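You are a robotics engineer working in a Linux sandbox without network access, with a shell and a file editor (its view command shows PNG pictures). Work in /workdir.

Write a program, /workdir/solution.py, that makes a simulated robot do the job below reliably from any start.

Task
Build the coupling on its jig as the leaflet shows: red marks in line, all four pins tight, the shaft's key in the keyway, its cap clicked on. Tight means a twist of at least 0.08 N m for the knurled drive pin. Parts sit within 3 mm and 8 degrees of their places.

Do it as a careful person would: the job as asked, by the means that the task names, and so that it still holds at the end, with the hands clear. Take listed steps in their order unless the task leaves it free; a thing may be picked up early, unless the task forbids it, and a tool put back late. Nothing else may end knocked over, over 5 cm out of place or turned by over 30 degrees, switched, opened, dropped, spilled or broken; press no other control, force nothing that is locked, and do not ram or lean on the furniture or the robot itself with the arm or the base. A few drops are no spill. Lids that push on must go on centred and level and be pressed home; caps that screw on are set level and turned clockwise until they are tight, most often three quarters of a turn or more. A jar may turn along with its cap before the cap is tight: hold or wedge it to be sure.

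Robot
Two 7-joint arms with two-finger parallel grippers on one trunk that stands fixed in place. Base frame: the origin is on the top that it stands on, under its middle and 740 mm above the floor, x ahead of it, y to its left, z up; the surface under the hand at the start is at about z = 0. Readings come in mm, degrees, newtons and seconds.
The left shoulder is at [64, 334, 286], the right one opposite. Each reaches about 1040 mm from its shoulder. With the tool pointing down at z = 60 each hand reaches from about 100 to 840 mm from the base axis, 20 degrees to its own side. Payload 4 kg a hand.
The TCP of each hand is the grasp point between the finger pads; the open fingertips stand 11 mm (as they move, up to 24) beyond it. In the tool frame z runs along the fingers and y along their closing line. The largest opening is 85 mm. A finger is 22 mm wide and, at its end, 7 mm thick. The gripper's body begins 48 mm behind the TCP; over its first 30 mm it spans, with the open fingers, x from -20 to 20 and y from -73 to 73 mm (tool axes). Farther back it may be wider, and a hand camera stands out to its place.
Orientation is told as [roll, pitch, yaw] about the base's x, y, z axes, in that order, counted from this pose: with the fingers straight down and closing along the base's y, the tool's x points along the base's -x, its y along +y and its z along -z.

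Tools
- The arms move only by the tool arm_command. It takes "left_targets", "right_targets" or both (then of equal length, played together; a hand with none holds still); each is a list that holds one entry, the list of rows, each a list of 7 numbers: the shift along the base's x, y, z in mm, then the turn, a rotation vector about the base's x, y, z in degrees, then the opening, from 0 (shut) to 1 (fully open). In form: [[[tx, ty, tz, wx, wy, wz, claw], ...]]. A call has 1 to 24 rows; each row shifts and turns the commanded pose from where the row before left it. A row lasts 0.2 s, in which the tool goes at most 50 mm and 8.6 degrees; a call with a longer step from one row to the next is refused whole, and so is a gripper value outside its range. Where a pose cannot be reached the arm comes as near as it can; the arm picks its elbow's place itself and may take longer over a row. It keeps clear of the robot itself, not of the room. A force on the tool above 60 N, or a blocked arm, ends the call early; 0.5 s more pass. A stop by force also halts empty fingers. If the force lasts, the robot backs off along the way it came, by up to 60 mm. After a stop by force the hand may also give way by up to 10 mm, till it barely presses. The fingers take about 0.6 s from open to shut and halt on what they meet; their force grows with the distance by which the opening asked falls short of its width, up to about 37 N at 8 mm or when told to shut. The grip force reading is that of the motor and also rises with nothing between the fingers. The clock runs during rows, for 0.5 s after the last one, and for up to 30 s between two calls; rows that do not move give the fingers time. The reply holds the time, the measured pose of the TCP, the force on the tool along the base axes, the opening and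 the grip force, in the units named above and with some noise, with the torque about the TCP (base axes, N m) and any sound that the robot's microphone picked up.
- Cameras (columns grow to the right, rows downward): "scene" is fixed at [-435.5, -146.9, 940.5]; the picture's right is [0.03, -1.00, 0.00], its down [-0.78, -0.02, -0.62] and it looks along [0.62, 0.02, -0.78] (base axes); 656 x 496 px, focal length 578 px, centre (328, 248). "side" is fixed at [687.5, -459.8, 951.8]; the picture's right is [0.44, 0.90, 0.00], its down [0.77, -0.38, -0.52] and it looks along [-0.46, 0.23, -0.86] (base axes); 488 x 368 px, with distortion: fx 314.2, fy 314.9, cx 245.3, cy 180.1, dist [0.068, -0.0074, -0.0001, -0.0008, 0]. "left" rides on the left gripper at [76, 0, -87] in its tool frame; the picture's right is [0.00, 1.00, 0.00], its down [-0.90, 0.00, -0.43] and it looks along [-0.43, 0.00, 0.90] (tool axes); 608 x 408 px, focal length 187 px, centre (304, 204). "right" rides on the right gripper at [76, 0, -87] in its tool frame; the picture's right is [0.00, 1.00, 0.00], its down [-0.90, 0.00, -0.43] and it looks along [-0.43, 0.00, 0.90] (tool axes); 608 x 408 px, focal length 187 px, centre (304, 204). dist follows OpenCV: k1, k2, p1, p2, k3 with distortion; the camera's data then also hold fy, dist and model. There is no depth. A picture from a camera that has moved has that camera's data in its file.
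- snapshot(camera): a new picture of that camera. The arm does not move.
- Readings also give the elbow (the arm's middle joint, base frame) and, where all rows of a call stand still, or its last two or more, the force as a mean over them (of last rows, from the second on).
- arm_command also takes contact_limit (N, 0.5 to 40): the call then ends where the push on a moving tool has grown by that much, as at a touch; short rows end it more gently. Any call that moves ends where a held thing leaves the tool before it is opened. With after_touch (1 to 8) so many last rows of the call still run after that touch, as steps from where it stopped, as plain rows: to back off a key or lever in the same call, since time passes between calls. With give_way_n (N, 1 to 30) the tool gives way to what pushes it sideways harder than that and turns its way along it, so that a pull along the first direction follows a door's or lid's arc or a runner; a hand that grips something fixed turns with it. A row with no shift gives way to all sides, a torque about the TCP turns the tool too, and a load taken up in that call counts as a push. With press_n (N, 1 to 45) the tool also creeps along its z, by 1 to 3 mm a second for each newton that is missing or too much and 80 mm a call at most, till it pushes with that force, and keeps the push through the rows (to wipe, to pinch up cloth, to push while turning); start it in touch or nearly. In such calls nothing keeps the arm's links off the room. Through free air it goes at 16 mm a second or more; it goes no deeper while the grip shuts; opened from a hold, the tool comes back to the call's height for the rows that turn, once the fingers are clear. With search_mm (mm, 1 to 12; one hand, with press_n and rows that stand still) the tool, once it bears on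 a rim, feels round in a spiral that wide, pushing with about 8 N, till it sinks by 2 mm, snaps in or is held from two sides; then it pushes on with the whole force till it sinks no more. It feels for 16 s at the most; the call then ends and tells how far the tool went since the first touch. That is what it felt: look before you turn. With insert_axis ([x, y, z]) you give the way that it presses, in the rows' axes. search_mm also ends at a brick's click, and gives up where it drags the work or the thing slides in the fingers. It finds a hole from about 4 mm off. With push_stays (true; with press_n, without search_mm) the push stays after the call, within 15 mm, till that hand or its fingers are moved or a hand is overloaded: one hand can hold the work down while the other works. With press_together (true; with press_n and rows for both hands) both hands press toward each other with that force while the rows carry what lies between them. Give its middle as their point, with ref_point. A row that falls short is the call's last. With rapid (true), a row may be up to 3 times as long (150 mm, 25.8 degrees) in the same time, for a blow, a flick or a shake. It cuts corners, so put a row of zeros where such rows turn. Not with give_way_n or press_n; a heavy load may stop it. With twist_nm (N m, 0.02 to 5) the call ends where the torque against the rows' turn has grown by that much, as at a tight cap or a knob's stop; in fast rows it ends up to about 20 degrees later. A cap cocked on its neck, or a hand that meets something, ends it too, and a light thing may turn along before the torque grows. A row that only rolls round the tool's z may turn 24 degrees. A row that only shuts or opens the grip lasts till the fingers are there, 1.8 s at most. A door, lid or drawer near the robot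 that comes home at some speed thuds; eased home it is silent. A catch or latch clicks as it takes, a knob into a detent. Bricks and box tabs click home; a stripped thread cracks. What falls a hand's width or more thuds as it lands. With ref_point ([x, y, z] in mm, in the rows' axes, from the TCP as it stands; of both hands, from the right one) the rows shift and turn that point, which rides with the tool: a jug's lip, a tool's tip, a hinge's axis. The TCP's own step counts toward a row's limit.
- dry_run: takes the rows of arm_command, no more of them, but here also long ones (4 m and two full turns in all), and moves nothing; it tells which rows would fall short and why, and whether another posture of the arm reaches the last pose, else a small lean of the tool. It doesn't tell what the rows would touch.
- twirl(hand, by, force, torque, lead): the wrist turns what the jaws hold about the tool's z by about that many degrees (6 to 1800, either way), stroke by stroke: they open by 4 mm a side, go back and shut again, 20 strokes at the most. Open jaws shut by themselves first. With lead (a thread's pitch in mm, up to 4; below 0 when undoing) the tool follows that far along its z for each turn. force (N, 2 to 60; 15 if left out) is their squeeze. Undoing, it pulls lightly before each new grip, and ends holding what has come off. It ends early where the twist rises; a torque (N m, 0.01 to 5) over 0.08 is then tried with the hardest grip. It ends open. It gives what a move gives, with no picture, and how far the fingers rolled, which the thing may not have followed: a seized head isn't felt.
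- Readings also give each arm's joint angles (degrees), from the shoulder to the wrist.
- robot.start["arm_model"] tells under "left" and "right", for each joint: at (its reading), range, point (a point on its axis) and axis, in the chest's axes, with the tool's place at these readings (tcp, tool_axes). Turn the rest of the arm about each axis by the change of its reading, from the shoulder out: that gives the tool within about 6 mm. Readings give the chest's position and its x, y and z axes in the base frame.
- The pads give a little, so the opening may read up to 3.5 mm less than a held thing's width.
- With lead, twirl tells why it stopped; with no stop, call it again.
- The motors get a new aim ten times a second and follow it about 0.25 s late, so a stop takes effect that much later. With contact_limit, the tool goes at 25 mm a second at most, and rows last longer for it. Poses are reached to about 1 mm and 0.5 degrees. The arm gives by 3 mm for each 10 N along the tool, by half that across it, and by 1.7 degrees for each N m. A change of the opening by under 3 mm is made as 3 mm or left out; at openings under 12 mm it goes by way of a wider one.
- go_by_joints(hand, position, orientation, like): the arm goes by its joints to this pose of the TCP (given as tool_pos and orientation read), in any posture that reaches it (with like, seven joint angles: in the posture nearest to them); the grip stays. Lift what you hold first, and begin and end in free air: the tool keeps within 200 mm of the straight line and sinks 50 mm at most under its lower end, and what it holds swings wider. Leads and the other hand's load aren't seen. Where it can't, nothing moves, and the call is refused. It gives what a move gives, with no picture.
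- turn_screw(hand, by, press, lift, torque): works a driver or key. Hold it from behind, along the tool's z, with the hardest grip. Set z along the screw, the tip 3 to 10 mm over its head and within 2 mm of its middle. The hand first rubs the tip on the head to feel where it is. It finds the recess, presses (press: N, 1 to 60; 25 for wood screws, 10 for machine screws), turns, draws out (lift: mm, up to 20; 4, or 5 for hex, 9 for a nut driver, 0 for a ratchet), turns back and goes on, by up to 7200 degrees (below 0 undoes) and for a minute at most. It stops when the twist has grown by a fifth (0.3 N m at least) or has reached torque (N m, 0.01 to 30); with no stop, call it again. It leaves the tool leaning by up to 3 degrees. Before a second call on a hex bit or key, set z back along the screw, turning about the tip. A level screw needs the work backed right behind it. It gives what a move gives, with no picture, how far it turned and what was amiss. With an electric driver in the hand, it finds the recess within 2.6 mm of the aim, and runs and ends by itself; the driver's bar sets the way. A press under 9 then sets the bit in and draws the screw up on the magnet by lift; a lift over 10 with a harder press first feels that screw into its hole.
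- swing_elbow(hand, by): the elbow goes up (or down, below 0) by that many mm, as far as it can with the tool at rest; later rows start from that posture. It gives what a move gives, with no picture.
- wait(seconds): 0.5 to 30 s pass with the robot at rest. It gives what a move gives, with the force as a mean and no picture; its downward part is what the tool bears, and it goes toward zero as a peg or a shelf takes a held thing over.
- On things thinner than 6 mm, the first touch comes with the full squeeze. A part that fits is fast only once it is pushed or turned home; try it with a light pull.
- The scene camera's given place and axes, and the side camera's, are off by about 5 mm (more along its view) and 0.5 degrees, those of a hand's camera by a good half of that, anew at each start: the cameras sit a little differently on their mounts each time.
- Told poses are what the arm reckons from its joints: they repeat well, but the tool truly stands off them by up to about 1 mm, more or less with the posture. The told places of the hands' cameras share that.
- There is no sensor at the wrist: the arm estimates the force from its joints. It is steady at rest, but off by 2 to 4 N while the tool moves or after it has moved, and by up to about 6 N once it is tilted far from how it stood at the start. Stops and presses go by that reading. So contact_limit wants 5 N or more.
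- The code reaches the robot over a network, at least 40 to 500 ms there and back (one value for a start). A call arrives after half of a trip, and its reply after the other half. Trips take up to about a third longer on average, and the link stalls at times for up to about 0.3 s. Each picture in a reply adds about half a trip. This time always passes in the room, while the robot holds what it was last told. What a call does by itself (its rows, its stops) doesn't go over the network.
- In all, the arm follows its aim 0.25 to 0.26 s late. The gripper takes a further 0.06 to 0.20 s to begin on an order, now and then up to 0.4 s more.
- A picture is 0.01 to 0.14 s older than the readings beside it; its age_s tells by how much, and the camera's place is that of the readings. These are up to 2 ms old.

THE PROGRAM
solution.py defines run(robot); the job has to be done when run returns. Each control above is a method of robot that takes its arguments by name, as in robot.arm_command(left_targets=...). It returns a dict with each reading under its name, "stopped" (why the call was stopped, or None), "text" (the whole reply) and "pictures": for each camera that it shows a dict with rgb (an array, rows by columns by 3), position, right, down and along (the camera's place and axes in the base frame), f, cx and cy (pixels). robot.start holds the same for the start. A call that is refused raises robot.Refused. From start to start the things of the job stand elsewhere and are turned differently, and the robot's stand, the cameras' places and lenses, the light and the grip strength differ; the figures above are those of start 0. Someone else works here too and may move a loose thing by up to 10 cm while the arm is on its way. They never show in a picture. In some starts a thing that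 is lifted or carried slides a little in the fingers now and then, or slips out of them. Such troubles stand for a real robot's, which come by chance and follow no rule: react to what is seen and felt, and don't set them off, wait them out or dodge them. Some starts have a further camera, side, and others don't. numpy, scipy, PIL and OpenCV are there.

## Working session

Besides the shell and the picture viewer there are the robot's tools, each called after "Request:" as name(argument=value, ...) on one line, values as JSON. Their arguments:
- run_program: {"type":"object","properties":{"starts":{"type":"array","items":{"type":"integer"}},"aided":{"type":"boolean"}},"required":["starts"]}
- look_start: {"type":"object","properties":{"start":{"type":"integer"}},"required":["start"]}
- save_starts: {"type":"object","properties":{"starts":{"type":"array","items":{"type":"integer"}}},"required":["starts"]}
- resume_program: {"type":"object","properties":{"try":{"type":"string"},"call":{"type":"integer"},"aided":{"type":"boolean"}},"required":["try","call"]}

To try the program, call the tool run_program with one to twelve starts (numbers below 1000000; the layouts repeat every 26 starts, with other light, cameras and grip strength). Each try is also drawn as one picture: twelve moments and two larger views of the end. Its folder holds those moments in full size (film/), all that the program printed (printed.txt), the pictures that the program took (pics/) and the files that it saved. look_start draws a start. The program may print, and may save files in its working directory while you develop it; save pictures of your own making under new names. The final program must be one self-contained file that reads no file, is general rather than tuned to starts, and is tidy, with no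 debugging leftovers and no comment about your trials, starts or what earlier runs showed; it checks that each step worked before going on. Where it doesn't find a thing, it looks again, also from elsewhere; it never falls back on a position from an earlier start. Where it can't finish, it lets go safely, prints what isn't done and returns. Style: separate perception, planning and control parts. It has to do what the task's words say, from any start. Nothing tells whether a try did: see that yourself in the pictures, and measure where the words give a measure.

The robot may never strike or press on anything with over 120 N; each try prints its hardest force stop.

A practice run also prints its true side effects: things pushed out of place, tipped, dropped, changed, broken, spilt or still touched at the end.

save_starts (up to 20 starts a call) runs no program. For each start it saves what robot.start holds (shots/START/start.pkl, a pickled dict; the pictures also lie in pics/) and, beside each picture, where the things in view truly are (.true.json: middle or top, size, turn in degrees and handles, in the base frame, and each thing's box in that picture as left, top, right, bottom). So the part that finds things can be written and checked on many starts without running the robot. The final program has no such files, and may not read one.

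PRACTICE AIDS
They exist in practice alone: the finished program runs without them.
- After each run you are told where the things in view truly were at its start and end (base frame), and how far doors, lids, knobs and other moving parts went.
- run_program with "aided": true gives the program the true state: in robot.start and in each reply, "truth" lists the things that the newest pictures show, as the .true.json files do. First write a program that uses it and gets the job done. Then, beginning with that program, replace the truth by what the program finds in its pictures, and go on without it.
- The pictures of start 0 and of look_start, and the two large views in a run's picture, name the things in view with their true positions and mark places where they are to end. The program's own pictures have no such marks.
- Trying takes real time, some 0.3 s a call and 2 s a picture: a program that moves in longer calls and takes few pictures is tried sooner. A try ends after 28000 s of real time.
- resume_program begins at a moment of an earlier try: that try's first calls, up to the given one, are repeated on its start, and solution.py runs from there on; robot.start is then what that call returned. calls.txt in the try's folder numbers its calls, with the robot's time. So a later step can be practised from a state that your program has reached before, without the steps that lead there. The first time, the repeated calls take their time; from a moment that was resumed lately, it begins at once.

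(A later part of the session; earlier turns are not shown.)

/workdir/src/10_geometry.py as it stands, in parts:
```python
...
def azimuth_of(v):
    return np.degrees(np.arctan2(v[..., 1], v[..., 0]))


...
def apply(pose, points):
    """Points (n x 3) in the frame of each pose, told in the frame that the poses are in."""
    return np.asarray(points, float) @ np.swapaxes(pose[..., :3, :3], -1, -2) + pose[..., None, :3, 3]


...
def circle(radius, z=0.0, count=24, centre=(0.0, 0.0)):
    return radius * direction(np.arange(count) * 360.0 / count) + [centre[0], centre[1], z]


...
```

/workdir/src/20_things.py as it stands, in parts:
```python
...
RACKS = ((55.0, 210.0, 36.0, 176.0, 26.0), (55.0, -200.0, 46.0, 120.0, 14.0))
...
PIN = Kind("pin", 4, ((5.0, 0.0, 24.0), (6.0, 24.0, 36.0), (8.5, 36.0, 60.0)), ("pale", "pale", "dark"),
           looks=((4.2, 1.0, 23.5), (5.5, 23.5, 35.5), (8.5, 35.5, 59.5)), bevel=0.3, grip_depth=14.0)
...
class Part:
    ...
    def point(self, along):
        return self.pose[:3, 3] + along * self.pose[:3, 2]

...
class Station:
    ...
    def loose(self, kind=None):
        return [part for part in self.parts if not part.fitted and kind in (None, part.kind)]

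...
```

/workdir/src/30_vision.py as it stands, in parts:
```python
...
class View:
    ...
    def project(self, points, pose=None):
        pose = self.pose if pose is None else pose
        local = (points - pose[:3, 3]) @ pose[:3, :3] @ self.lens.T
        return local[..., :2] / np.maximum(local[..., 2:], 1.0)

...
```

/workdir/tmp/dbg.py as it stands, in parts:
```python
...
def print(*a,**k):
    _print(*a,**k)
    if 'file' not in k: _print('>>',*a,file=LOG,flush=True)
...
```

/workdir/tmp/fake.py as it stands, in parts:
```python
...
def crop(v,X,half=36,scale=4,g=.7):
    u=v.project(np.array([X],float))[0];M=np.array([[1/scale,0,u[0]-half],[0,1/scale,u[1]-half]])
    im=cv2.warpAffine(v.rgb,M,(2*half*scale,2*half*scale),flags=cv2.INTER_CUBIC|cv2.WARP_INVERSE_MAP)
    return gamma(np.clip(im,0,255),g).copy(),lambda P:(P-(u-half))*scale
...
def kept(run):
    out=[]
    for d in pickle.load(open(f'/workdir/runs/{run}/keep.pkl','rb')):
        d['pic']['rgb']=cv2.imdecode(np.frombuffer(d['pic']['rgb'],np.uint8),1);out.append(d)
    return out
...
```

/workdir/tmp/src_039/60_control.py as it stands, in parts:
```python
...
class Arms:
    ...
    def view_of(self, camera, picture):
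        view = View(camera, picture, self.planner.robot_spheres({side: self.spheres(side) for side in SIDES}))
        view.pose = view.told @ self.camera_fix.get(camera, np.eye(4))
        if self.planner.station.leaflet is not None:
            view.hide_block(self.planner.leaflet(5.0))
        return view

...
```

```bash
cd /workdir && cat src/20_things.py && cat tmp/stray.py | head -60 && cat tmp/fake.py | head -90
```

```text
# ======================================================================================
# The work station and the parts
# ======================================================================================

# The jig's frame: origin on the bench under the fixed flange, x toward its red mark.
JIG_TOP = 62.3
FLANGE_RADIUS = 60.0
FLANGE_PLATE = 12.0
HUB_RADIUS = 20.5
HOLES = 44.0 * direction(np.array([45.0, 135.0, 225.0, 315.0]))
JIG_PLATE = (0.0, 0.0, 124.0, 156.0, 10.0)  # middle x and y, then the size along x, y and z
PLATE_BOLTS = grid([-52, 52], [-68, 68], [10])
RACKS = ((55.0, 210.0, 36.0, 176.0, 26.0), (55.0, -200.0, 46.0, 120.0, 14.0))
LEAFLET = (420.0, 193.0, 265.0)  # width, depth of its foot and height; its frame has x toward the reader
LEAFLET_LEAN = 30.0

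# Room is left for boxes along the back wall, from so far to each side of the jig.
STOCK_ASIDE, STOCK_DEPTH, STOCK_HEIGHT = 370.0, 240.0, 135.0
WORK_ASIDE = 560.0  # farther to the sides the bench holds other things
BENCH_FRONT = 328.0


@dataclass(frozen=True)
class Kind:
    """A turned part. Its frame has z along its axis from the end that goes in first, x toward its key or mark."""
    name: str
    count: int
    profile: tuple  # cylinders as (radius, from z, to z)
    colours: tuple  # one for each cylinder
    mouths: tuple = ()  # the rims of its holes as (radius, z, x, y)
    looks: tuple = ()  # its profile as pictures show it, where polished metal mirrors the bench
    bevel: float = 0.0  # how much smaller its rims look
    chamfer: float = 0.0  # how far from its ends they lie
    grip_depth: float = 0.0  # how far the fingertips reach over it when it is taken from above
    keyed: bool = False
    reversible: bool = False

    @property
    def length(self):
        return self.profile[-1][2]

    @property
    def radius(self):
        return max(radius for radius, _, _ in self.profile)

    @property
    def balance(self):
        """How far along its axis its weight is centred."""
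        radii, starts, ends = np.transpose(self.profile)
        return np.average((starts + ends) / 2, weights=radii ** 2 * (ends - starts))

    def radius_at(self, z):
        return max(radius for radius, z0, z1 in self.profile if z0 <= np.clip(z, 0.0, self.length) <= z1)


def bolt_circle(radius, z):
    return tuple((radius, z, x, y) for x, y, _ in HOLES)


JIG = Kind("jig", 1, ((FLANGE_RADIUS, JIG_TOP - 0.5, JIG_TOP),), ("pale",),
           (*bolt_circle(11.6, JIG_TOP), (10.4, JIG_TOP, 0, 0)))
BUSH = Kind("bush", 4, ((11.0, 0.0, 24.0),), ("orange",), ((5.35, 0.0, 0, 0), (5.35, 24.0, 0, 0)),
            bevel=0.2, chamfer=0.6, grip_depth=10.0, reversible=True)
SPIGOT = Kind("spigot", 1, ((10.0, 0.0, 34.0),), ("pale",), bevel=0.2, chamfer=0.8, grip_depth=15.0, reversible=True)
SPACER = Kind("spacer", 1, ((21.0, 0.0, 10.0),), ("orange",), ((10.5, 0.0, 0, 0), (10.5, 10.0, 0, 0)),
              bevel=0.4, grip_depth=8.0, reversible=True)
FLANGE = Kind("flange", 1, ((FLANGE_RADIUS, 0.0, FLANGE_PLATE), (HUB_RADIUS, FLANGE_PLATE, 30.0)), ("pale", "pale"),
              (*bolt_circle(6.3, FLANGE_PLATE), (10.1, 30.0, 0, 0)), grip_depth=15.0, keyed=True)
PIN = Kind("pin", 4, ((5.0, 0.0, 24.0), (6.0, 24.0, 36.0), (8.5, 36.0, 60.0)), ("pale", "pale", "dark"),
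           looks=((4.2, 1.0, 23.5), (5.5, 23.5, 35.5), (8.5, 35.5, 59.5)), bevel=0.3, grip_depth=14.0)
SHAFT = Kind("shaft", 1, ((10.0, 0.0, 76.0),), ("pale",), bevel=0.2, chamfer=0.8, grip_depth=26.0, keyed=True)
CAP = Kind("cap", 1, ((12.5, 0.0, 18.0),), ("red",), ((10.0, 0.0, 0, 0),), chamfer=1.2, grip_depth=14.0)
KINDS = (FLANGE, SPACER, CAP, BUSH, PIN, SHAFT, SPIGOT)


@dataclass(eq=False)
class Part:
    kind: Kind
    pose: np.ndarray
    fitted: bool = False
    turned: float = 0.0  # how far it has been screwed in

    @property
    def middle(self):
        return self.point(self.kind.length / 2)

    @property
    def tilt(self):
        return np.degrees(np.arccos(np.clip(self.pose[2, 2], -1.0, 1.0)))

    @property
    def lying(self):
        return 40.0 < self.tilt < 140.0

    @property
    def at_rest(self):
        """Whether it stands or lies the way that such parts are laid out."""
        return abs(self.tilt - 90.0) < 4.0 if self.kind is PIN else self.tilt < 6.0

    def point(self, along):
        return self.pose[:3, 3] + along * self.pose[:3, 2]

    def reversed(self):
        """The same body with its ends changed round."""
        return Part(self.kind, self.pose @ make_pose(self.kind.length * UP, spin(0, 180.0)))


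@dataclass
class Station:
    """What is known of the bench."""
    jig: np.ndarray = None
    leaflet: np.ndarray = None
    wall: float = None
    parts: list = field(default_factory=list)
    lost: list = field(default_factory=list)  # parts to look for, as they were last seen
    surveyed: bool = False  # whether the loose parts are where they are listed

    def loose(self, kind=None):
        return [part for part in self.parts if not part.fitted and kind in (None, part.kind)]

    def fitted(self, kind=None):
        return [part for part in self.parts if part.fitted and kind in (None, part.kind)]

    def free_places(self, kind):
        """The places on the jig, in its frame, that still wait for a part of this kind."""
        taken = [apply(np.linalg.inv(self.jig), [part.middle])[0] for part in self.fitted(kind)]
        return [place for place in (HOLES if kind.count > 1 else np.zeros((1, 3)))
                if all(np.linalg.norm((place - other)[:2]) > 15.0 for other in taken)]

    def brink(self, points):
        """How near points are to the edge of the work area, from 0 (far from it) to 1."""
        x, y, _ = np.moveaxis((points - self.jig[:3, 3]) @ self.jig[:3, :3], -1, 0)
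        return ramp(np.maximum(x - BENCH_FRONT, np.abs(y) - WORK_ASIDE), -140.0, 0.0)

    def coupling_top(self):
        """The point on the jig's axis that is as high as all that is fitted."""
        return self.jig[:3, 3] + max([JIG_TOP] + [part.point(part.kind.length)[2] for part in self.fitted()]) * UP


def lying_pose(kind, middle, heading, rise=0.0):
    """A part on its side whose axis points to the heading, rising by that angle; its x points up."""
    axes = spin(2, np.asarray(heading) + 180.0) @ spin(1, rise - 90.0)
    return make_pose(middle - kind.length / 2 * axes[..., 2], axes)


def resting_pose(kind, middle, yaw):
    """The usual pose of a loose part on the bench: a pin lies, the others stand."""
    return lying_pose(PIN, (*middle[:2], PIN.radius), yaw) if kind is PIN else upright((*middle[:2], 0.0), yaw)


@dataclass(frozen=True)
class Seat:
    """Where a part is to go."""
    pose: np.ndarray
    entry: float = 0.0  # how far above that pose it meets the mouth of its hole
    short: float = 0.0  # how far above that pose the hand lets go of it
    freedom: float = 180.0  # how far it may be turned either way about the vertical
    on_bench: bool = False


# For each kind: the height of its foot over the fixed flange's top, then the seat's entry and short.
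SEATS = {BUSH: (-16.0, 16.0, 4.0), SPIGOT: (-16.0, 16.0, 0.0), SPACER: (0.0, 18.0, 0.0), FLANGE: (10.0, 8.0, 0.0),
         PIN: (-12.3, 34.3, 5.0), SHAFT: (18.0, 22.0, 0.0), CAP: (78.7, 15.3, 1.2)}


def seat_on(jig, kind, place=(0.0, 0.0, 0.0)):
    height, entry, short = SEATS[kind]
    return Seat(jig @ upright(place + (JIG_TOP + height) * UP), entry, short, 0.0 if kind.keyed else 180.0)


def seated_pose(jig, kind, place):
    """Where a part comes to rest once it is let go; a pin stands on its thread until it is turned."""
    seat = seat_on(jig, kind, place)
    return shifted(seat.pose, seat.short * (kind is PIN) * UP)
exec(open('/workdir/tmp/fake.py').read())
def overlay(views,part,count=6,half=30,scale=3):
    ims=[]
    for v in views[:count]:
        px=v.lens[0,0]/np.linalg.norm(part.middle-v.pose[:3,3]);h=int(px*(np.hypot(part.kind.radius,part.kind.length/2)+8));sc=max(1,round(90/h))
        im,f=crop(v,part.middle,h,sc,.8);pts,_=outline(part.kind,apply(np.linalg.inv(part.pose),[v.pose[:3,3]])[0])
        for u in f(v.project(apply(part.pose,pts))): cv2.circle(im,tuple(np.round(u).astype(int)),1 if sc>2 else 0,(0,255,0),-1)
        ims.append(cv2.resize(im,(170,170),interpolation=cv2.INTER_AREA))
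    while len(ims)<count: ims.append(ims[0]*0)
    return np.hstack(ims)
exec(open('/workdir/tmp/lib.py').read())
JIGS=pickle.load(open('/workdir/tmp/jigs.pkl','rb'))
NAMES={'buffer bush':BUSH,'centring spigot':SPIGOT,'bronze spacer':SPACER,'coupling flange':FLANGE,'keyed shaft':SHAFT,'shaft cap':CAP,'knurled drive pin':PIN}
def true_parts(T,n=None):
    out=[]
    for t in T:
        k=NAMES.get(t['name'])
        if not k: continue
        c=np.array(t['centre'],float)
        if t['tilt']>45:
            P=lying_pose(k,c,t['yaw'] if n is None else pickle.load(open('/workdir/tmp/ph.pkl','rb'))[n,tuple(c)],90-t['tilt'])
            if t['tilt']==90:P[2,3]=k.radius
        else: P=upright(c-UP*k.length/2,t['yaw']-90)
        out.append(Part(k,P))
    return out
class Fake:
    class Refused(Exception): pass
    def __init__(s,n):
        s.start=load(n);s.r=dict(s.start);s.m={k:ArmModel(s.start,k) for k in SIDES};s.calls=0
    def set(s,side,q):
        T=s.m[side].forward(q);s.r=dict(s.r)
        s.r[side+'_joint angles']=q.tolist();s.r[side+'_tool_pos']=T[:3,3].tolist();s.r[side+'_orientation']=Rotation.from_matrix(T[:3,:3]@TOOL_DOWN).as_euler('xyz',degrees=True).tolist();s.calls+=1
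        return s.r
    def go_by_joints(s,hand,position,orientation,like):
        s.r['time_s']+=1.2+np.abs(np.subtract(like,s.r[hand+'_joint angles'])).max()/20
        return s.set(hand,np.array(like))
def world(n):
    R=Fake(n);st=Station();st.jig,st.leaflet=JIGS[n];st.wall=528.
    pl=Planner(R.start,st);ar=Arms(R,pl);pl.choose_rest();return R,st,pl,ar
DATA={0:'007',14:'007',3:'008',6:'008',9:'008',17:'008',22:'008',24:'008'}
def data(n):
    out,jig,leaf,wall,fix,T=pickle.load(open(f'/workdir/runs/{DATA[n]}_start{n}/out.pkl','rb'))
    st=Station(jig,leaf,wall);V=[]
    for tag,cam,pic,sph,q in out:
        v=View(cam,pic,sph);v.pose=v.told@fix.get(cam,np.eye(4));v.hide_block(planner_of(st).leaflet(5.));v.tag=tag;V.append(v)
    return st,V,T
def crop(v,X,half=36,scale=4,g=.7):
    u=v.project(np.array([X],float))[0];M=np.array([[1/scale,0,u[0]-half],[0,1/scale,u[1]-half]])
    im=cv2.warpAffine(v.rgb,M,(2*half*scale,2*half*scale),flags=cv2.INTER_CUBIC|cv2.WARP_INVERSE_MAP)
    return gamma(np.clip(im,0,255),g).copy(),lambda P:(P-(u-half))*scale
def data2(n):
    st,V,T=data(n)
    import os
    f=f'/workdir/tmp/fix{n}.pkl'
    if not os.path.exists(f): pickle.dump({side:calibrate_camera([v for v in V if v.tag=='survey' and v.name==side][:7],st.jig)[0] for side in SIDES},open(f,'wb'))
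    F=pickle.load(open(f,'rb'))
    for v in V: v.pose=v.told@F.get(v.name,np.eye(4))
    return st,V,T
KN={k.name:k for k in KINDS}
def kept(run):
    out=[]
    for d in pickle.load(open(f'/workdir/runs/{run}/keep.pkl','rb')):
        d['pic']['rgb']=cv2.imdecode(np.frombuffer(d['pic']['rgb'],np.uint8),1);out.append(d)
    return out
def view_of(d):
    v=View(d['cam'],d['pic'],d['sph'].astype(float))
    if d['fix'] is not None: v.pose=v.told@d['fix']
    st=Station(d['jig'],d['leaflet'],d['wall'],[Part(KN[n],p,f) for n,p,f in d['parts']])
    if st.leaflet is not None: v.hide_block(planner_of(st).leaflet(5.))
    return v,st
def draw(im,v,P,col=(0,255,0),sc=1,closed=True):
    cv2.polylines(im,[np.round(((v.project(np.array(P,float))+.5)*sc-.5)*8).astype(np.int32)],closed,col,1,cv2.LINE_AA,3)

def planner_of(st):
    pl=Planner.__new__(Planner);pl.station=st;return pl
```

```bash
cd /workdir && cat src/50_plan.py src/60_control.py
```

```text
def part_solids(part, margin=2.0):
    if 6.0 < part.tilt < 174.0 and part.kind.length > part.kind.radius:
        return [Rod(part.point(z0 + min(r, (z1 - z0) / 2) / 2), part.point(z1 - min(r, (z1 - z0) / 2) / 2), r, margin)
                for r, z0, z1 in part.kind.profile]
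    rise = np.sin(np.radians(part.tilt))
    return [Post(part.middle, r, max(part.point(z0)[2], part.point(z1)[2]) + r * rise, margin)
            for r, z0, z1 in part.kind.profile]


def part_spheres(kind, in_hand):
    """Spheres in the tool frame that cover a held part."""
    spheres = []
    for radius, z0, z1 in kind.profile:
        if radius > z1 - z0:
            spheres += [(*p, 9.0) for r in (radius - 7, radius / 2) for p in circle(r, (z0 + z1) / 2, int(r / 2.5) + 3)]
        else:
            spheres += [(0, 0, z, radius + 1) for z in np.linspace(z0 + radius / 2, z1 - radius / 2, 4)]
    spheres = np.array(spheres, float)
    return np.column_stack([apply(in_hand, spheres[:, :3]), spheres[:, 3]])


@dataclass
class Reach:
    """One way for an arm to do something: the tool poses in turn, and the posture at the first."""
    side: str
    poses: np.ndarray
    joints: np.ndarray
    cost: float
    index: int


class Planner:
    """Finds postures and paths that keep clear of the room, the parts and the robot itself."""

    POSTURES = grid([0, -20, 20, -42, 42, -65, 65], [0, 1], [0, 1])
    FOLDS = ((-28, 100), (-20, 90), (-10, 80), (8, 72))  # shoulder and elbow angles that keep the hand high and near
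    ROOMY = 20.0  # a gap beyond this is as good as any

    def __init__(self, start, station):
        self.station = station
        self.models = {side: ArmModel(start, side) for side in SIDES}
        self.joints = {side: np.array(start[f"{side}_joint angles"], float) for side in SIDES}
        self.camera_place = {side: apply(np.linalg.inv(self.models[side].forward(self.joints[side])),
                                         [start["pictures"][side]["position"]])[0] for side in SIDES}
        self.columns = [Post(model.base, 47, 330, 10.0) for model in self.models.values()]
        self.rest = {}
        self.leeway = 0.0  # more room for the furniture, once an arm has touched something
        self.random = np.random.default_rng(0)

    # ---- obstacles

    def leaflet(self, margin):
        width, depth, height = LEAFLET
        slope = spin(1, -LEAFLET_LEAN)[:, 0]
        return Block(self.station.leaflet, [(*slope, slope[0] * depth / 2), (-1, 0, 0, depth / 2), (0, 0, 1, height),
                                            (0, 0, -1, 0), (0, 1, 0, width / 2), (0, -1, 0, width / 2)], margin)

    def furniture(self):
        station = self.station
        stock = [(1, 0, 0, STOCK_DEPTH - station.wall), (0, 0, 1, STOCK_HEIGHT)]
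        return [self.leaflet(12.0 + self.leeway), Block(station.jig, [(1, 0, 0, -station.wall)], 40.0 + self.leeway),
                *(Block(station.jig, [*stock, (0, sign, 0, -STOCK_ASIDE)], 10.0 + self.leeway) for sign in (-1, 1))]

    def known_solids(self, without=()):
        jig = self.station.jig
        solids = [Post(jig[:3, 3], FLANGE_RADIUS, JIG_TOP, 1.0), *(Post(b, 6.0, 14.0, 1.0) for b in apply(jig, PLATE_BOLTS))]
        solids += [Block.box(jig @ upright((x, y, 0)), *size, 1.5) for x, y, *size in (JIG_PLATE, *RACKS)]
        return solids + [s for part in self.station.parts if part not in without for s in part_solids(part)]

    def bench_solids(self, without=()):
        """What is known to stand on the bench, and the room that parts still to be found may take up."""
        unknown = [HEADROOM, Post(self.station.jig[:3, 3], FLANGE_RADIUS, self.station.coupling_top()[2] + 25.0, 4.0)]
        return self.known_solids(without) + ([] if self.station.surveyed else unknown)

    def arm_solids(self, side, joints):
        model = self.models[side]
        frames = model.frames(joints)
        rods = [Rod(a, b, r, SELF_MARGIN) for (a, b), r in zip(model.links(frames), model.link_radii)]
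        wrist, palm, left, right = apply(frames[-1] @ model.tool, [(0, 0, -300), (25, 0, -130), (0, 45, -20), (0, -45, -20)])
        return rods + [Rod(palm, end, r, SELF_MARGIN) for end, r in ((wrist, 55), (left, 60), (right, 60), (palm, 90))]

    def large_solids(self, side, other_at_rest=True):
        other = other_side(side)
        joints = self.rest[other] if other_at_rest and other in self.rest else self.joints[other]
        return self.furniture() + MAST + self.arm_solids(other, joints)

    def robot_spheres(self, hands):
        """Spheres that cover the whole robot as it stands, to tell what it hides in a picture."""
        pole = MAST[2]
        spheres = [(*p, 24) for p in np.linspace(pole.a, pole.b, 30)] + [(0, 0, 12, 52), (0, 0, 60, 45)]
        spheres += [(*p, 16) for p in grid(np.linspace(-92, 68, 9), [-19, 0, 19], [103])]
        for side, model in self.models.items():
            frames, hand = model.frames(self.joints[side]), hands[side]
            spheres += [(*p, r) for ends, r in zip(model.links(frames), model.link_radii) for p in np.linspace(*ends, 8)]
            spheres += list(np.column_stack([apply(frames[-1] @ model.tool, hand[:, :3]), hand[:, 3]]))
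        return np.array(spheres)

    # ---- gaps

    def hand_gap(self, poses, spheres, solids):
        centres = apply(poses, spheres[:, :3])
        return least_gap(solids, centres, spheres[:, 3])

    def limb_gap(self, side, joints, spheres, large):
        """The gap of the arm's links to large things, and of its hand to its own links."""
        model = self.models[side]
        frames = model.frames(joints)
        ends = model.links(frames)
        shares = np.linspace(0, 1, 4)[:, None]
        centres = ends[..., 2:, None, 0, :] * (1 - shares) + ends[..., 2:, None, 1, :] * shares
        radii = np.repeat(model.link_radii[2:], len(shares))
        centres = centres.reshape(joints.shape[:-1] + (len(radii), 3))
        gap = np.minimum(least_gap(large, centres, radii), (centres[..., 2] - radii).min(-1) - 80.0)
        hand = apply(frames[-1] @ model.tool, spheres[:, :3])
        for k in range(4):
            own = segment_gap(hand, ends[..., k, None, 0, :], ends[..., k, None, 1, :]) - spheres[:, 3]
            gap = np.minimum(gap, own.min(-1) - model.link_radii[k] - SELF_MARGIN)
        return gap

    # ---- postures

    def reach(self, side, poses, spheres, solids, costs=0.0, limit=40, carried_from=None):
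        """Ways to pass the tool poses of each row (n x k x 4 x 4) in one posture, the best first.

        spheres holds the hand's spheres for each of the k poses; carried_from, the postures that a load comes from."""
        model, large = self.models[side], self.large_solids(side)
        wrists = poses[..., :3, 3] - model.hand * poses[..., :3, 2]
        span = np.linalg.norm(wrists - model.shoulder, axis=-1)
        rows = np.flatnonzero(((span > 245) & (span < model.upper + model.fore - 4)).all(-1))
        costs = np.broadcast_to(costs, len(poses))
        origins = np.broadcast_to(self.joints[side] if carried_from is None else carried_from, (len(poses), 7))
        toll = 1 / 250 if carried_from is None else 1 / 60
        gaps = np.full((len(solids + large) + 1, len(rows)), self.ROOMY)
        for k in reversed(range(poses.shape[1])):
            centres = apply(poses[rows, k], spheres[k][:, :3])
            gaps = np.minimum(gaps, each_gap([FLOOR, *solids, *large], centres, spheres[k][:, 3], self.ROOMY))
            rows, gaps = rows[gaps.min(0) >= 0], gaps[:, gaps.min(0) >= 0]
        costs = costs[rows] + ((1 - gaps[1:] / self.ROOMY) ** 4 + ramp(gaps[1:], 3.0, 0.0)).sum(0)
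        order = np.argsort(costs, kind="stable")
        found = []
        for first in range(0, len(order), 60):
            batch = order[first:first + 60]
            joints, cost = self._postures(side, poses[rows[batch]], spheres[-1], large, origins[rows[batch]], toll)
            found += [Reach(side, poses[rows[b]], q, c + costs[b], rows[b])
                      for b, q, c in zip(batch, joints, cost) if np.isfinite(c)]
            if len(found) >= limit:
                break
        return sorted(found, key=lambda way: way.cost)

    def _postures(self, side, poses, spheres, large, origins, toll):
        model, count = self.models[side], len(self.POSTURES)
        options = np.tile(self.POSTURES, (len(poses), 1))
        row = np.repeat(np.arange(len(poses)), count)
        first, ok = model.inverse(poses[row, 0], *options.T)
        cost = (options[:, 0] / 45) ** 2 + 0.5 * options[:, 1] + 0.3 * options[:, 2]
        cost += toll * np.abs((first - origins[row]) * [1, 1, 1, 1, 1, 1, 0.5]).max(-1)
        alive = np.flatnonzero(ok)
        joints = first[alive]
        for k in range(poses.shape[1]):
            if k:
                joints, ok = model.follow(joints, poses[row[alive], k])
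                alive, joints = alive[ok], joints[ok]
            room = np.minimum(model.joint_room(joints) + 4.0 * (joints[:, 3] > 130), np.abs(joints[:, 5]) - 6.0)
            room = np.minimum(room, np.minimum(joints[:, 3] - 6.0, model.joint_room(joints) * 3))
            alive, joints, room = alive[room > 6], joints[room > 6], room[room > 6]
            gap = self.limb_gap(side, joints, spheres, large)
            cost[alive] += (np.maximum(0, 1 - room / 25) ** 2 * 2 + np.maximum(0, 1 - gap / 40) ** 2 * 2) / poses.shape[1]
            alive, joints = alive[gap >= 0], joints[gap >= 0]
        total = np.full(len(row), np.inf)
        total[alive] = cost[alive]
        best = total.reshape(-1, count).argmin(-1) + count * np.arange(len(poses))
        return first[best], total[best]

    def viewpoint(self, side, target, aim, spheres, heading=None, lean=0.0):
        """The best pose from which the target lies at the aim, a point of the tool frame; or None."""
        options = grid(np.arange(0, 360, 15), np.arange(-45, 61, 15))
        poses = tool_pose((0, 0, 0), *options.T)
        poses[:, :3, 3] = target - apply(poses, [aim])[:, 0]
        costs = ((options[:, 1] - lean) / 20) ** 2
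        if heading is not None:
            costs += (wrap(options[:, 0] - heading) / 30) ** 2
        eyes = apply(poses, [self.camera_place[side]])
        lines = eyes + np.linspace(0, 0.95, 12)[:, None] * (target - eyes)
        blockers = [self.leaflet(12.0), *MAST, *self.columns]
        costs += 6.0 * (least_gap(blockers, lines, np.zeros(12)) < -5)
        ways = self.reach(side, poses[:, None], [spheres], self.bench_solids() + [HEADROOM], costs, limit=12)
        return ways[0] if ways else None

    def choose_rest(self):
        """For each arm a high, folded posture that it can swing to and that points away from the work."""
        spheres, large = hand_spheres(FULL_OPENING), self.furniture() + MAST
        for side, model in self.models.items():
            swings = np.arange(-160, 161, 5.0)
            joints = np.array([[[swing, lean, 0, bend, 0, 100, 0] for swing in swings]
                               for lean, bend in self.FOLDS]) * model.signs
            tool = model.forward(joints)
            gap = np.minimum(self.limb_gap(side, joints, spheres, large), self.hand_gap(tool, spheres, large))
            blocked = np.cumsum(gap < self.ROOMY, axis=1)
            now = np.argmin(np.abs(joints[0, :, 0] - self.joints[side][0]))
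            free = (blocked == blocked[:, now, None]) & (gap >= self.ROOMY)
            elbow = model.links(model.frames(joints))[..., 4, 0, :]
            intrusion = sum(np.exp(-np.linalg.norm((point - busy)[..., :2], axis=-1) / 200)
                            for point in (tool[..., :3, 3], elbow)
                            for busy in (self.station.jig[:3, 3], self.models[other_side(side)].base))
            score = 10 * free + gap / 400 - intrusion - np.abs(swings - swings[now]) / 1500
            self.rest[side] = joints[np.unravel_index(np.argmax(score), score.shape)]


# ======================================================================================
# Control
# ======================================================================================

class Trouble(Exception):
    """A step did not go as planned."""


class Arms:
    """Moves the arms, keeps their last readings and takes pictures."""

    BUMPS = ("passed its limit", "was blocked", "leant on")

    def __init__(self, robot, planner):
        self.robot, self.planner = robot, planner
        self.reading = robot.start
        self.opening = {side: FULL_OPENING for side in SIDES}
        self.load = {side: np.zeros((0, 4)) for side in SIDES}
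        self.resting = set()
        self.sounds = []
        self.camera_fix = {side: np.eye(4) for side in SIDES}

    def call(self, control, **arguments):
        self.reading = getattr(self.robot, control)(**arguments)
        self.sounds += [line for line in self.reading["text"].splitlines() if line.startswith("heard")]
        for side in SIDES:
            self.planner.joints[side] = np.array(self.reading[f"{side}_joint angles"], float)
        return self.reading

    def check_for_bump(self):
        if any(words in self.reading["text"] for words in self.BUMPS):
            self.planner.leeway = min(self.planner.leeway + 8.0, 16.0)
            raise Trouble("an arm ran into something")

    def pose(self, side):
        axes = Rotation.from_euler("xyz", self.reading[f"{side}_orientation"], degrees=True).as_matrix()
        return make_pose(self.reading[f"{side}_tool_pos"], axes @ TOOL_DOWN)

    def width(self, side):
        return self.reading[f"{side}_grip_width"]

    def spheres(self, side):
        return np.vstack([hand_spheres(self.width(side)), self.load[side]])

    def view_of(self, camera, picture):
        view = View(camera, picture, self.planner.robot_spheres({side: self.spheres(side) for side in SIDES}))
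        view.pose = view.told @ self.camera_fix.get(camera, np.eye(4))
        if self.planner.station.leaflet is not None:
            view.hide_block(self.planner.leaflet(5.0))
        return view

    def look(self, camera):
        return self.view_of(camera, self.robot.snapshot(camera=camera)["pictures"][camera])

    def rows(self, side, steps, **options):
        """Plays steps of (shift, turn) until one of them is stopped."""
        claw = self.opening[side] / FULL_OPENING
        rows = [[*map(float, step), claw] for step in steps]
        for first in range(0, len(rows), 24):
            if self.call("arm_command", **{f"{side}_targets": [rows[first:first + 24]]}, **options)["stopped"]:
                break

    def move(self, side, target, speed=100.0, **options):
        """A straight move that starts and ends gently."""
        pose = self.pose(side)
        step = np.concatenate([target[:3, 3] - pose[:3, 3], turn_between(pose, target)])
        count = int(max(np.linalg.norm(step[:3]) / (0.2 * speed), np.linalg.norm(step[3:]) / 5.0)) + 2
        shares = np.linspace(0, 1, count + 1)
        shares = np.diff(shares - 0.5 * np.sin(2 * np.pi * shares) / (2 * np.pi))
        self.rows(side, [*(shares[:, None] * step), np.zeros(6)], **options)
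        self.check_for_bump()

    def settle(self, side, target):
        """Takes out what is left between the tool and a pose that it has just gone to."""
        pose = self.pose(side)
        shift, turn = target[:3, 3] - pose[:3, 3], turn_between(pose, target)
        if np.linalg.norm(shift) > 0.6 or np.linalg.norm(turn) > 0.5:
            self.move(side, target, 25.0)

    def feel_toward(self, side, target, speed=25.0, limit=7.0):
        """Goes toward a pose until something is touched; tells how far short of it the tool is.

        The force reading drifts while the arm moves, so a first stop is tried once more, a little harder."""
        for force in (limit, limit + 4.0):
            self.move(side, target, speed, contact_limit=force)
            short = np.linalg.norm(target[:3, 3] - self.pose(side)[:3, 3])
            if short < 2.5 or self.width(side) < 2.0:
                break
        return short

    def set_opening(self, side, opening):
        self.opening[side] = float(np.clip(opening, 0.0, FULL_OPENING))
        self.rows(side, np.zeros((2, 6)))

    def find_way(self, side, start, goal):
        """The postures that lead from one to another with the most clearance to be had, or None."""
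        hand, load = hand_spheres(self.width(side)), self.load[side]
        searches = (PathSearch(self.planner, side, start, goal, hand, load, clearance).find()
                    for clearance in ((9.0, 4.0) if len(load) else (20.0, 10.0, 4.0)))
        return next((path for path in searches if path is not None), None)

    def travel(self, side, goal, path=None):
        """Takes the arm through free air to a posture, the other arm having made room."""
        self.rest(other_side(side))
        self.resting.discard(side)
        self._travel_alone(side, goal, path)

    def rest(self, side):
        if side not in self.resting:
            self._travel_alone(side, self.planner.rest[side])
            self.resting.add(side)

    def _travel_alone(self, side, goal, path=None):
        for _ in range(3):
            path = path or self.find_way(side, self.planner.joints[side], goal)
            if path is not None and all(self._swing(side, joints) for joints in path):
                return
            path = None
        raise Trouble(f"no clear way for the {side} arm")

    def _swing(self, side, joints, halvings=3):
        """One straight joint move, taken in halves where the robot refuses it whole."""
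        pose = self.planner.models[side].forward(joints)
        angles = Rotation.from_matrix(pose[:3, :3] @ TOOL_DOWN).as_euler("xyz", degrees=True)
        try:
            self.call("go_by_joints", hand=side, position=pose[:3, 3].tolist(), orientation=angles.tolist(),
                      like=joints.tolist())
        except self.robot.Refused:
            middle = (self.planner.joints[side] + joints) / 2
            return halvings > 0 and all(self._swing(side, goal, halvings - 1) for goal in (middle, joints))
        self.check_for_bump()
        if self.reading["stopped"]:
            raise Trouble(f"the {side} arm was stopped on its way: {self.reading['stopped']}")
        return True
```

```bash
cd /workdir && cat > tmp/t90.py <<'EOF'
exec(open('/workdir/tmp/stray.py').read())
K=kept('043_start25');ims=[]
for d in K:
    if d['n'] in (353,363,382,444):
        v,st=view_of(d);pin=[p for p in st.loose(PIN)][0]
        im,f=crop(v,pin.middle,90,3,.6)
        x,y,sx,sy,sz=RACKS[0]
        for z in (0,sz):
            P=apply(st.jig,[(x+a*sx/2,y+b*sy/2,z) for a,b in ((1,1),(1,-1),(-1,-1),(-1,1))])
            P=np.vstack([np.linspace(P[i],P[(i+1)%4],40) for i in range(4)])
            for u in f(v.project(P)): cv2.circle(im,tuple(np.round(u).astype(int)),1,(0,255,0) if z else (255,255,0),-1)
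        ims.append(im)
        print(d['n'],apply(np.linalg.inv(st.jig),[pin.point(0),pin.point(60)]),d['tool'][:3,:3].round(2),st.jig[:3,3],azimuth_of(st.jig[:3,0]))
cv2.imwrite('tmp/o.png',np.vstack([np.hstack(ims[:2]),np.hstack(ims[2:])])[...,::-1].astype(np.uint8))
EOF
python3 tmp/t90.py; sed -n 1,188p src/40_arm.py | grep -n "def hand_spheres" -B12 -A40
```

```text
353 [[ 26.09 236.2    8.5 ]
 [ 16.08 177.05   8.5 ]] [[-0.82 -0.58  0.  ]
 [-0.58  0.82 -0.  ]
 [ 0.   -0.   -1.  ]] [ 332.25 -261.71    0.  ] -135.54660000406096
363 [[ 28.1  237.36   8.5 ]
 [ 14.99 178.81   8.5 ]] [[ 0.49 -0.85  0.2 ]
 [-0.79 -0.53 -0.32]
 [ 0.37  0.   -0.93]] [ 332.25 -261.71    0.  ] -135.54660000406096
382 [[ 28.13 236.58   8.5 ]
 [ 15.09 178.01   8.5 ]] [[-0.85 -0.52 -0.  ]
 [-0.52  0.85  0.01]
 [-0.    0.01 -1.  ]] [ 332.25 -261.71    0.  ] -135.54660000406096
444 [[ 28.13 236.94   8.5 ]
 [ 14.75 178.46   8.5 ]] [[ 0.49 -0.85  0.2 ]
 [-0.79 -0.53 -0.32]
 [ 0.37  0.   -0.93]] [ 332.25 -261.71    0.  ] -135.54660000406096
3-# Planning: the robot's shape and kinematics, obstacles, paths and grasps
4-# ======================================================================================
5-
6-FINGER_HALF_WIDTH = 11.0
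7-FULL_OPENING = 85.0
8-
9-
10-def fingertip_reach(opening):
11-    """How far the fingertips stand beyond the TCP; the fingers ride on parallel links."""
12-    return np.sqrt(56.8 ** 2 - (opening / 2 - 5.5) ** 2) - 32.2
13-
14-
15:def hand_spheres(opening):
16-    """Spheres (x, y, z, radius) in the tool frame that cover the hand and the wrist."""
17-    tip, jaw = fingertip_reach(opening), opening / 2
18-    spheres = [(0, 0, -112, 40), (0, 0, -150, 41), (0, 0, -190, 39), (0, 0, -230, 39), (0, 0, -270, 44),
19-               (84, 0, -103, 24), (55, 0, -118, 12), (-45, 0, -92, 20), (-45, 0, -117, 20)]
20-    for s in (-1, 1):
21-        spheres += [(x, s * (jaw + y), tip - 1, 1) for x in (-10, -3.5, 3.5, 10) for y in (1, 6)]
22-        spheres += [(x, s * (jaw + 3.5), tip - back, 3.8) for x in (-7.5, 0, 7.5) for back in (5, 12, 19)]
23-        spheres += [(x, s * (jaw + 5.5), tip - back, 5.5) for x in (-5.5, 5.5) for back in (27, 35)]
24-        spheres += [(0, s * (jaw + 16), tip - 52, 15), (0, s * (jaw / 2 + 36), tip / 2 - 62, 17),
25-                    (0, s * 55, -75, 19), (0, s * 18, -70, 22), (62, s * 24, -152, 26)]
26-    return np.array(spheres, float)
27-
28-
29-class Block:
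30-    """A convex obstacle, given by its faces as (outward normal, offset) in the frame of a pose."""
31-
32-    def __init__(self, pose, faces, margin):
33-        faces = np.array(faces, float)
34-        self.normals = faces[:, :3] @ pose[:3, :3].T
35-        self.offsets = faces[:, 3] + self.normals @ pose[:3, 3] + margin
36-
37-    @classmethod
38-    def box(cls, pose, length, width, height, margin):
39-        return cls(pose, [(1, 0, 0, length / 2), (-1, 0, 0, length / 2), (0, 1, 0, width / 2),
40-                          (0, -1, 0, width / 2), (0, 0, 1, height)], margin)
41-
42-    def gap(self, points):
43-        return (points @ self.normals.T - self.offsets).max(-1)
44-
45-
46-class Post:
47-    """An upright cylinder."""
48-
49-    def __init__(self, centre, radius, top, margin):
50-        self.centre, self.radius, self.top = np.array(centre[:2], float), radius + margin, top + margin
51-
52-    def gap(self, points):
53-        side = np.hypot(points[..., 0] - self.centre[0], points[..., 1] - self.centre[1]) - self.radius
54-        above = points[..., 2] - self.top
55-        return np.where((side > 0) & (above > 0), np.hypot(side, above), np.maximum(side, above))
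```

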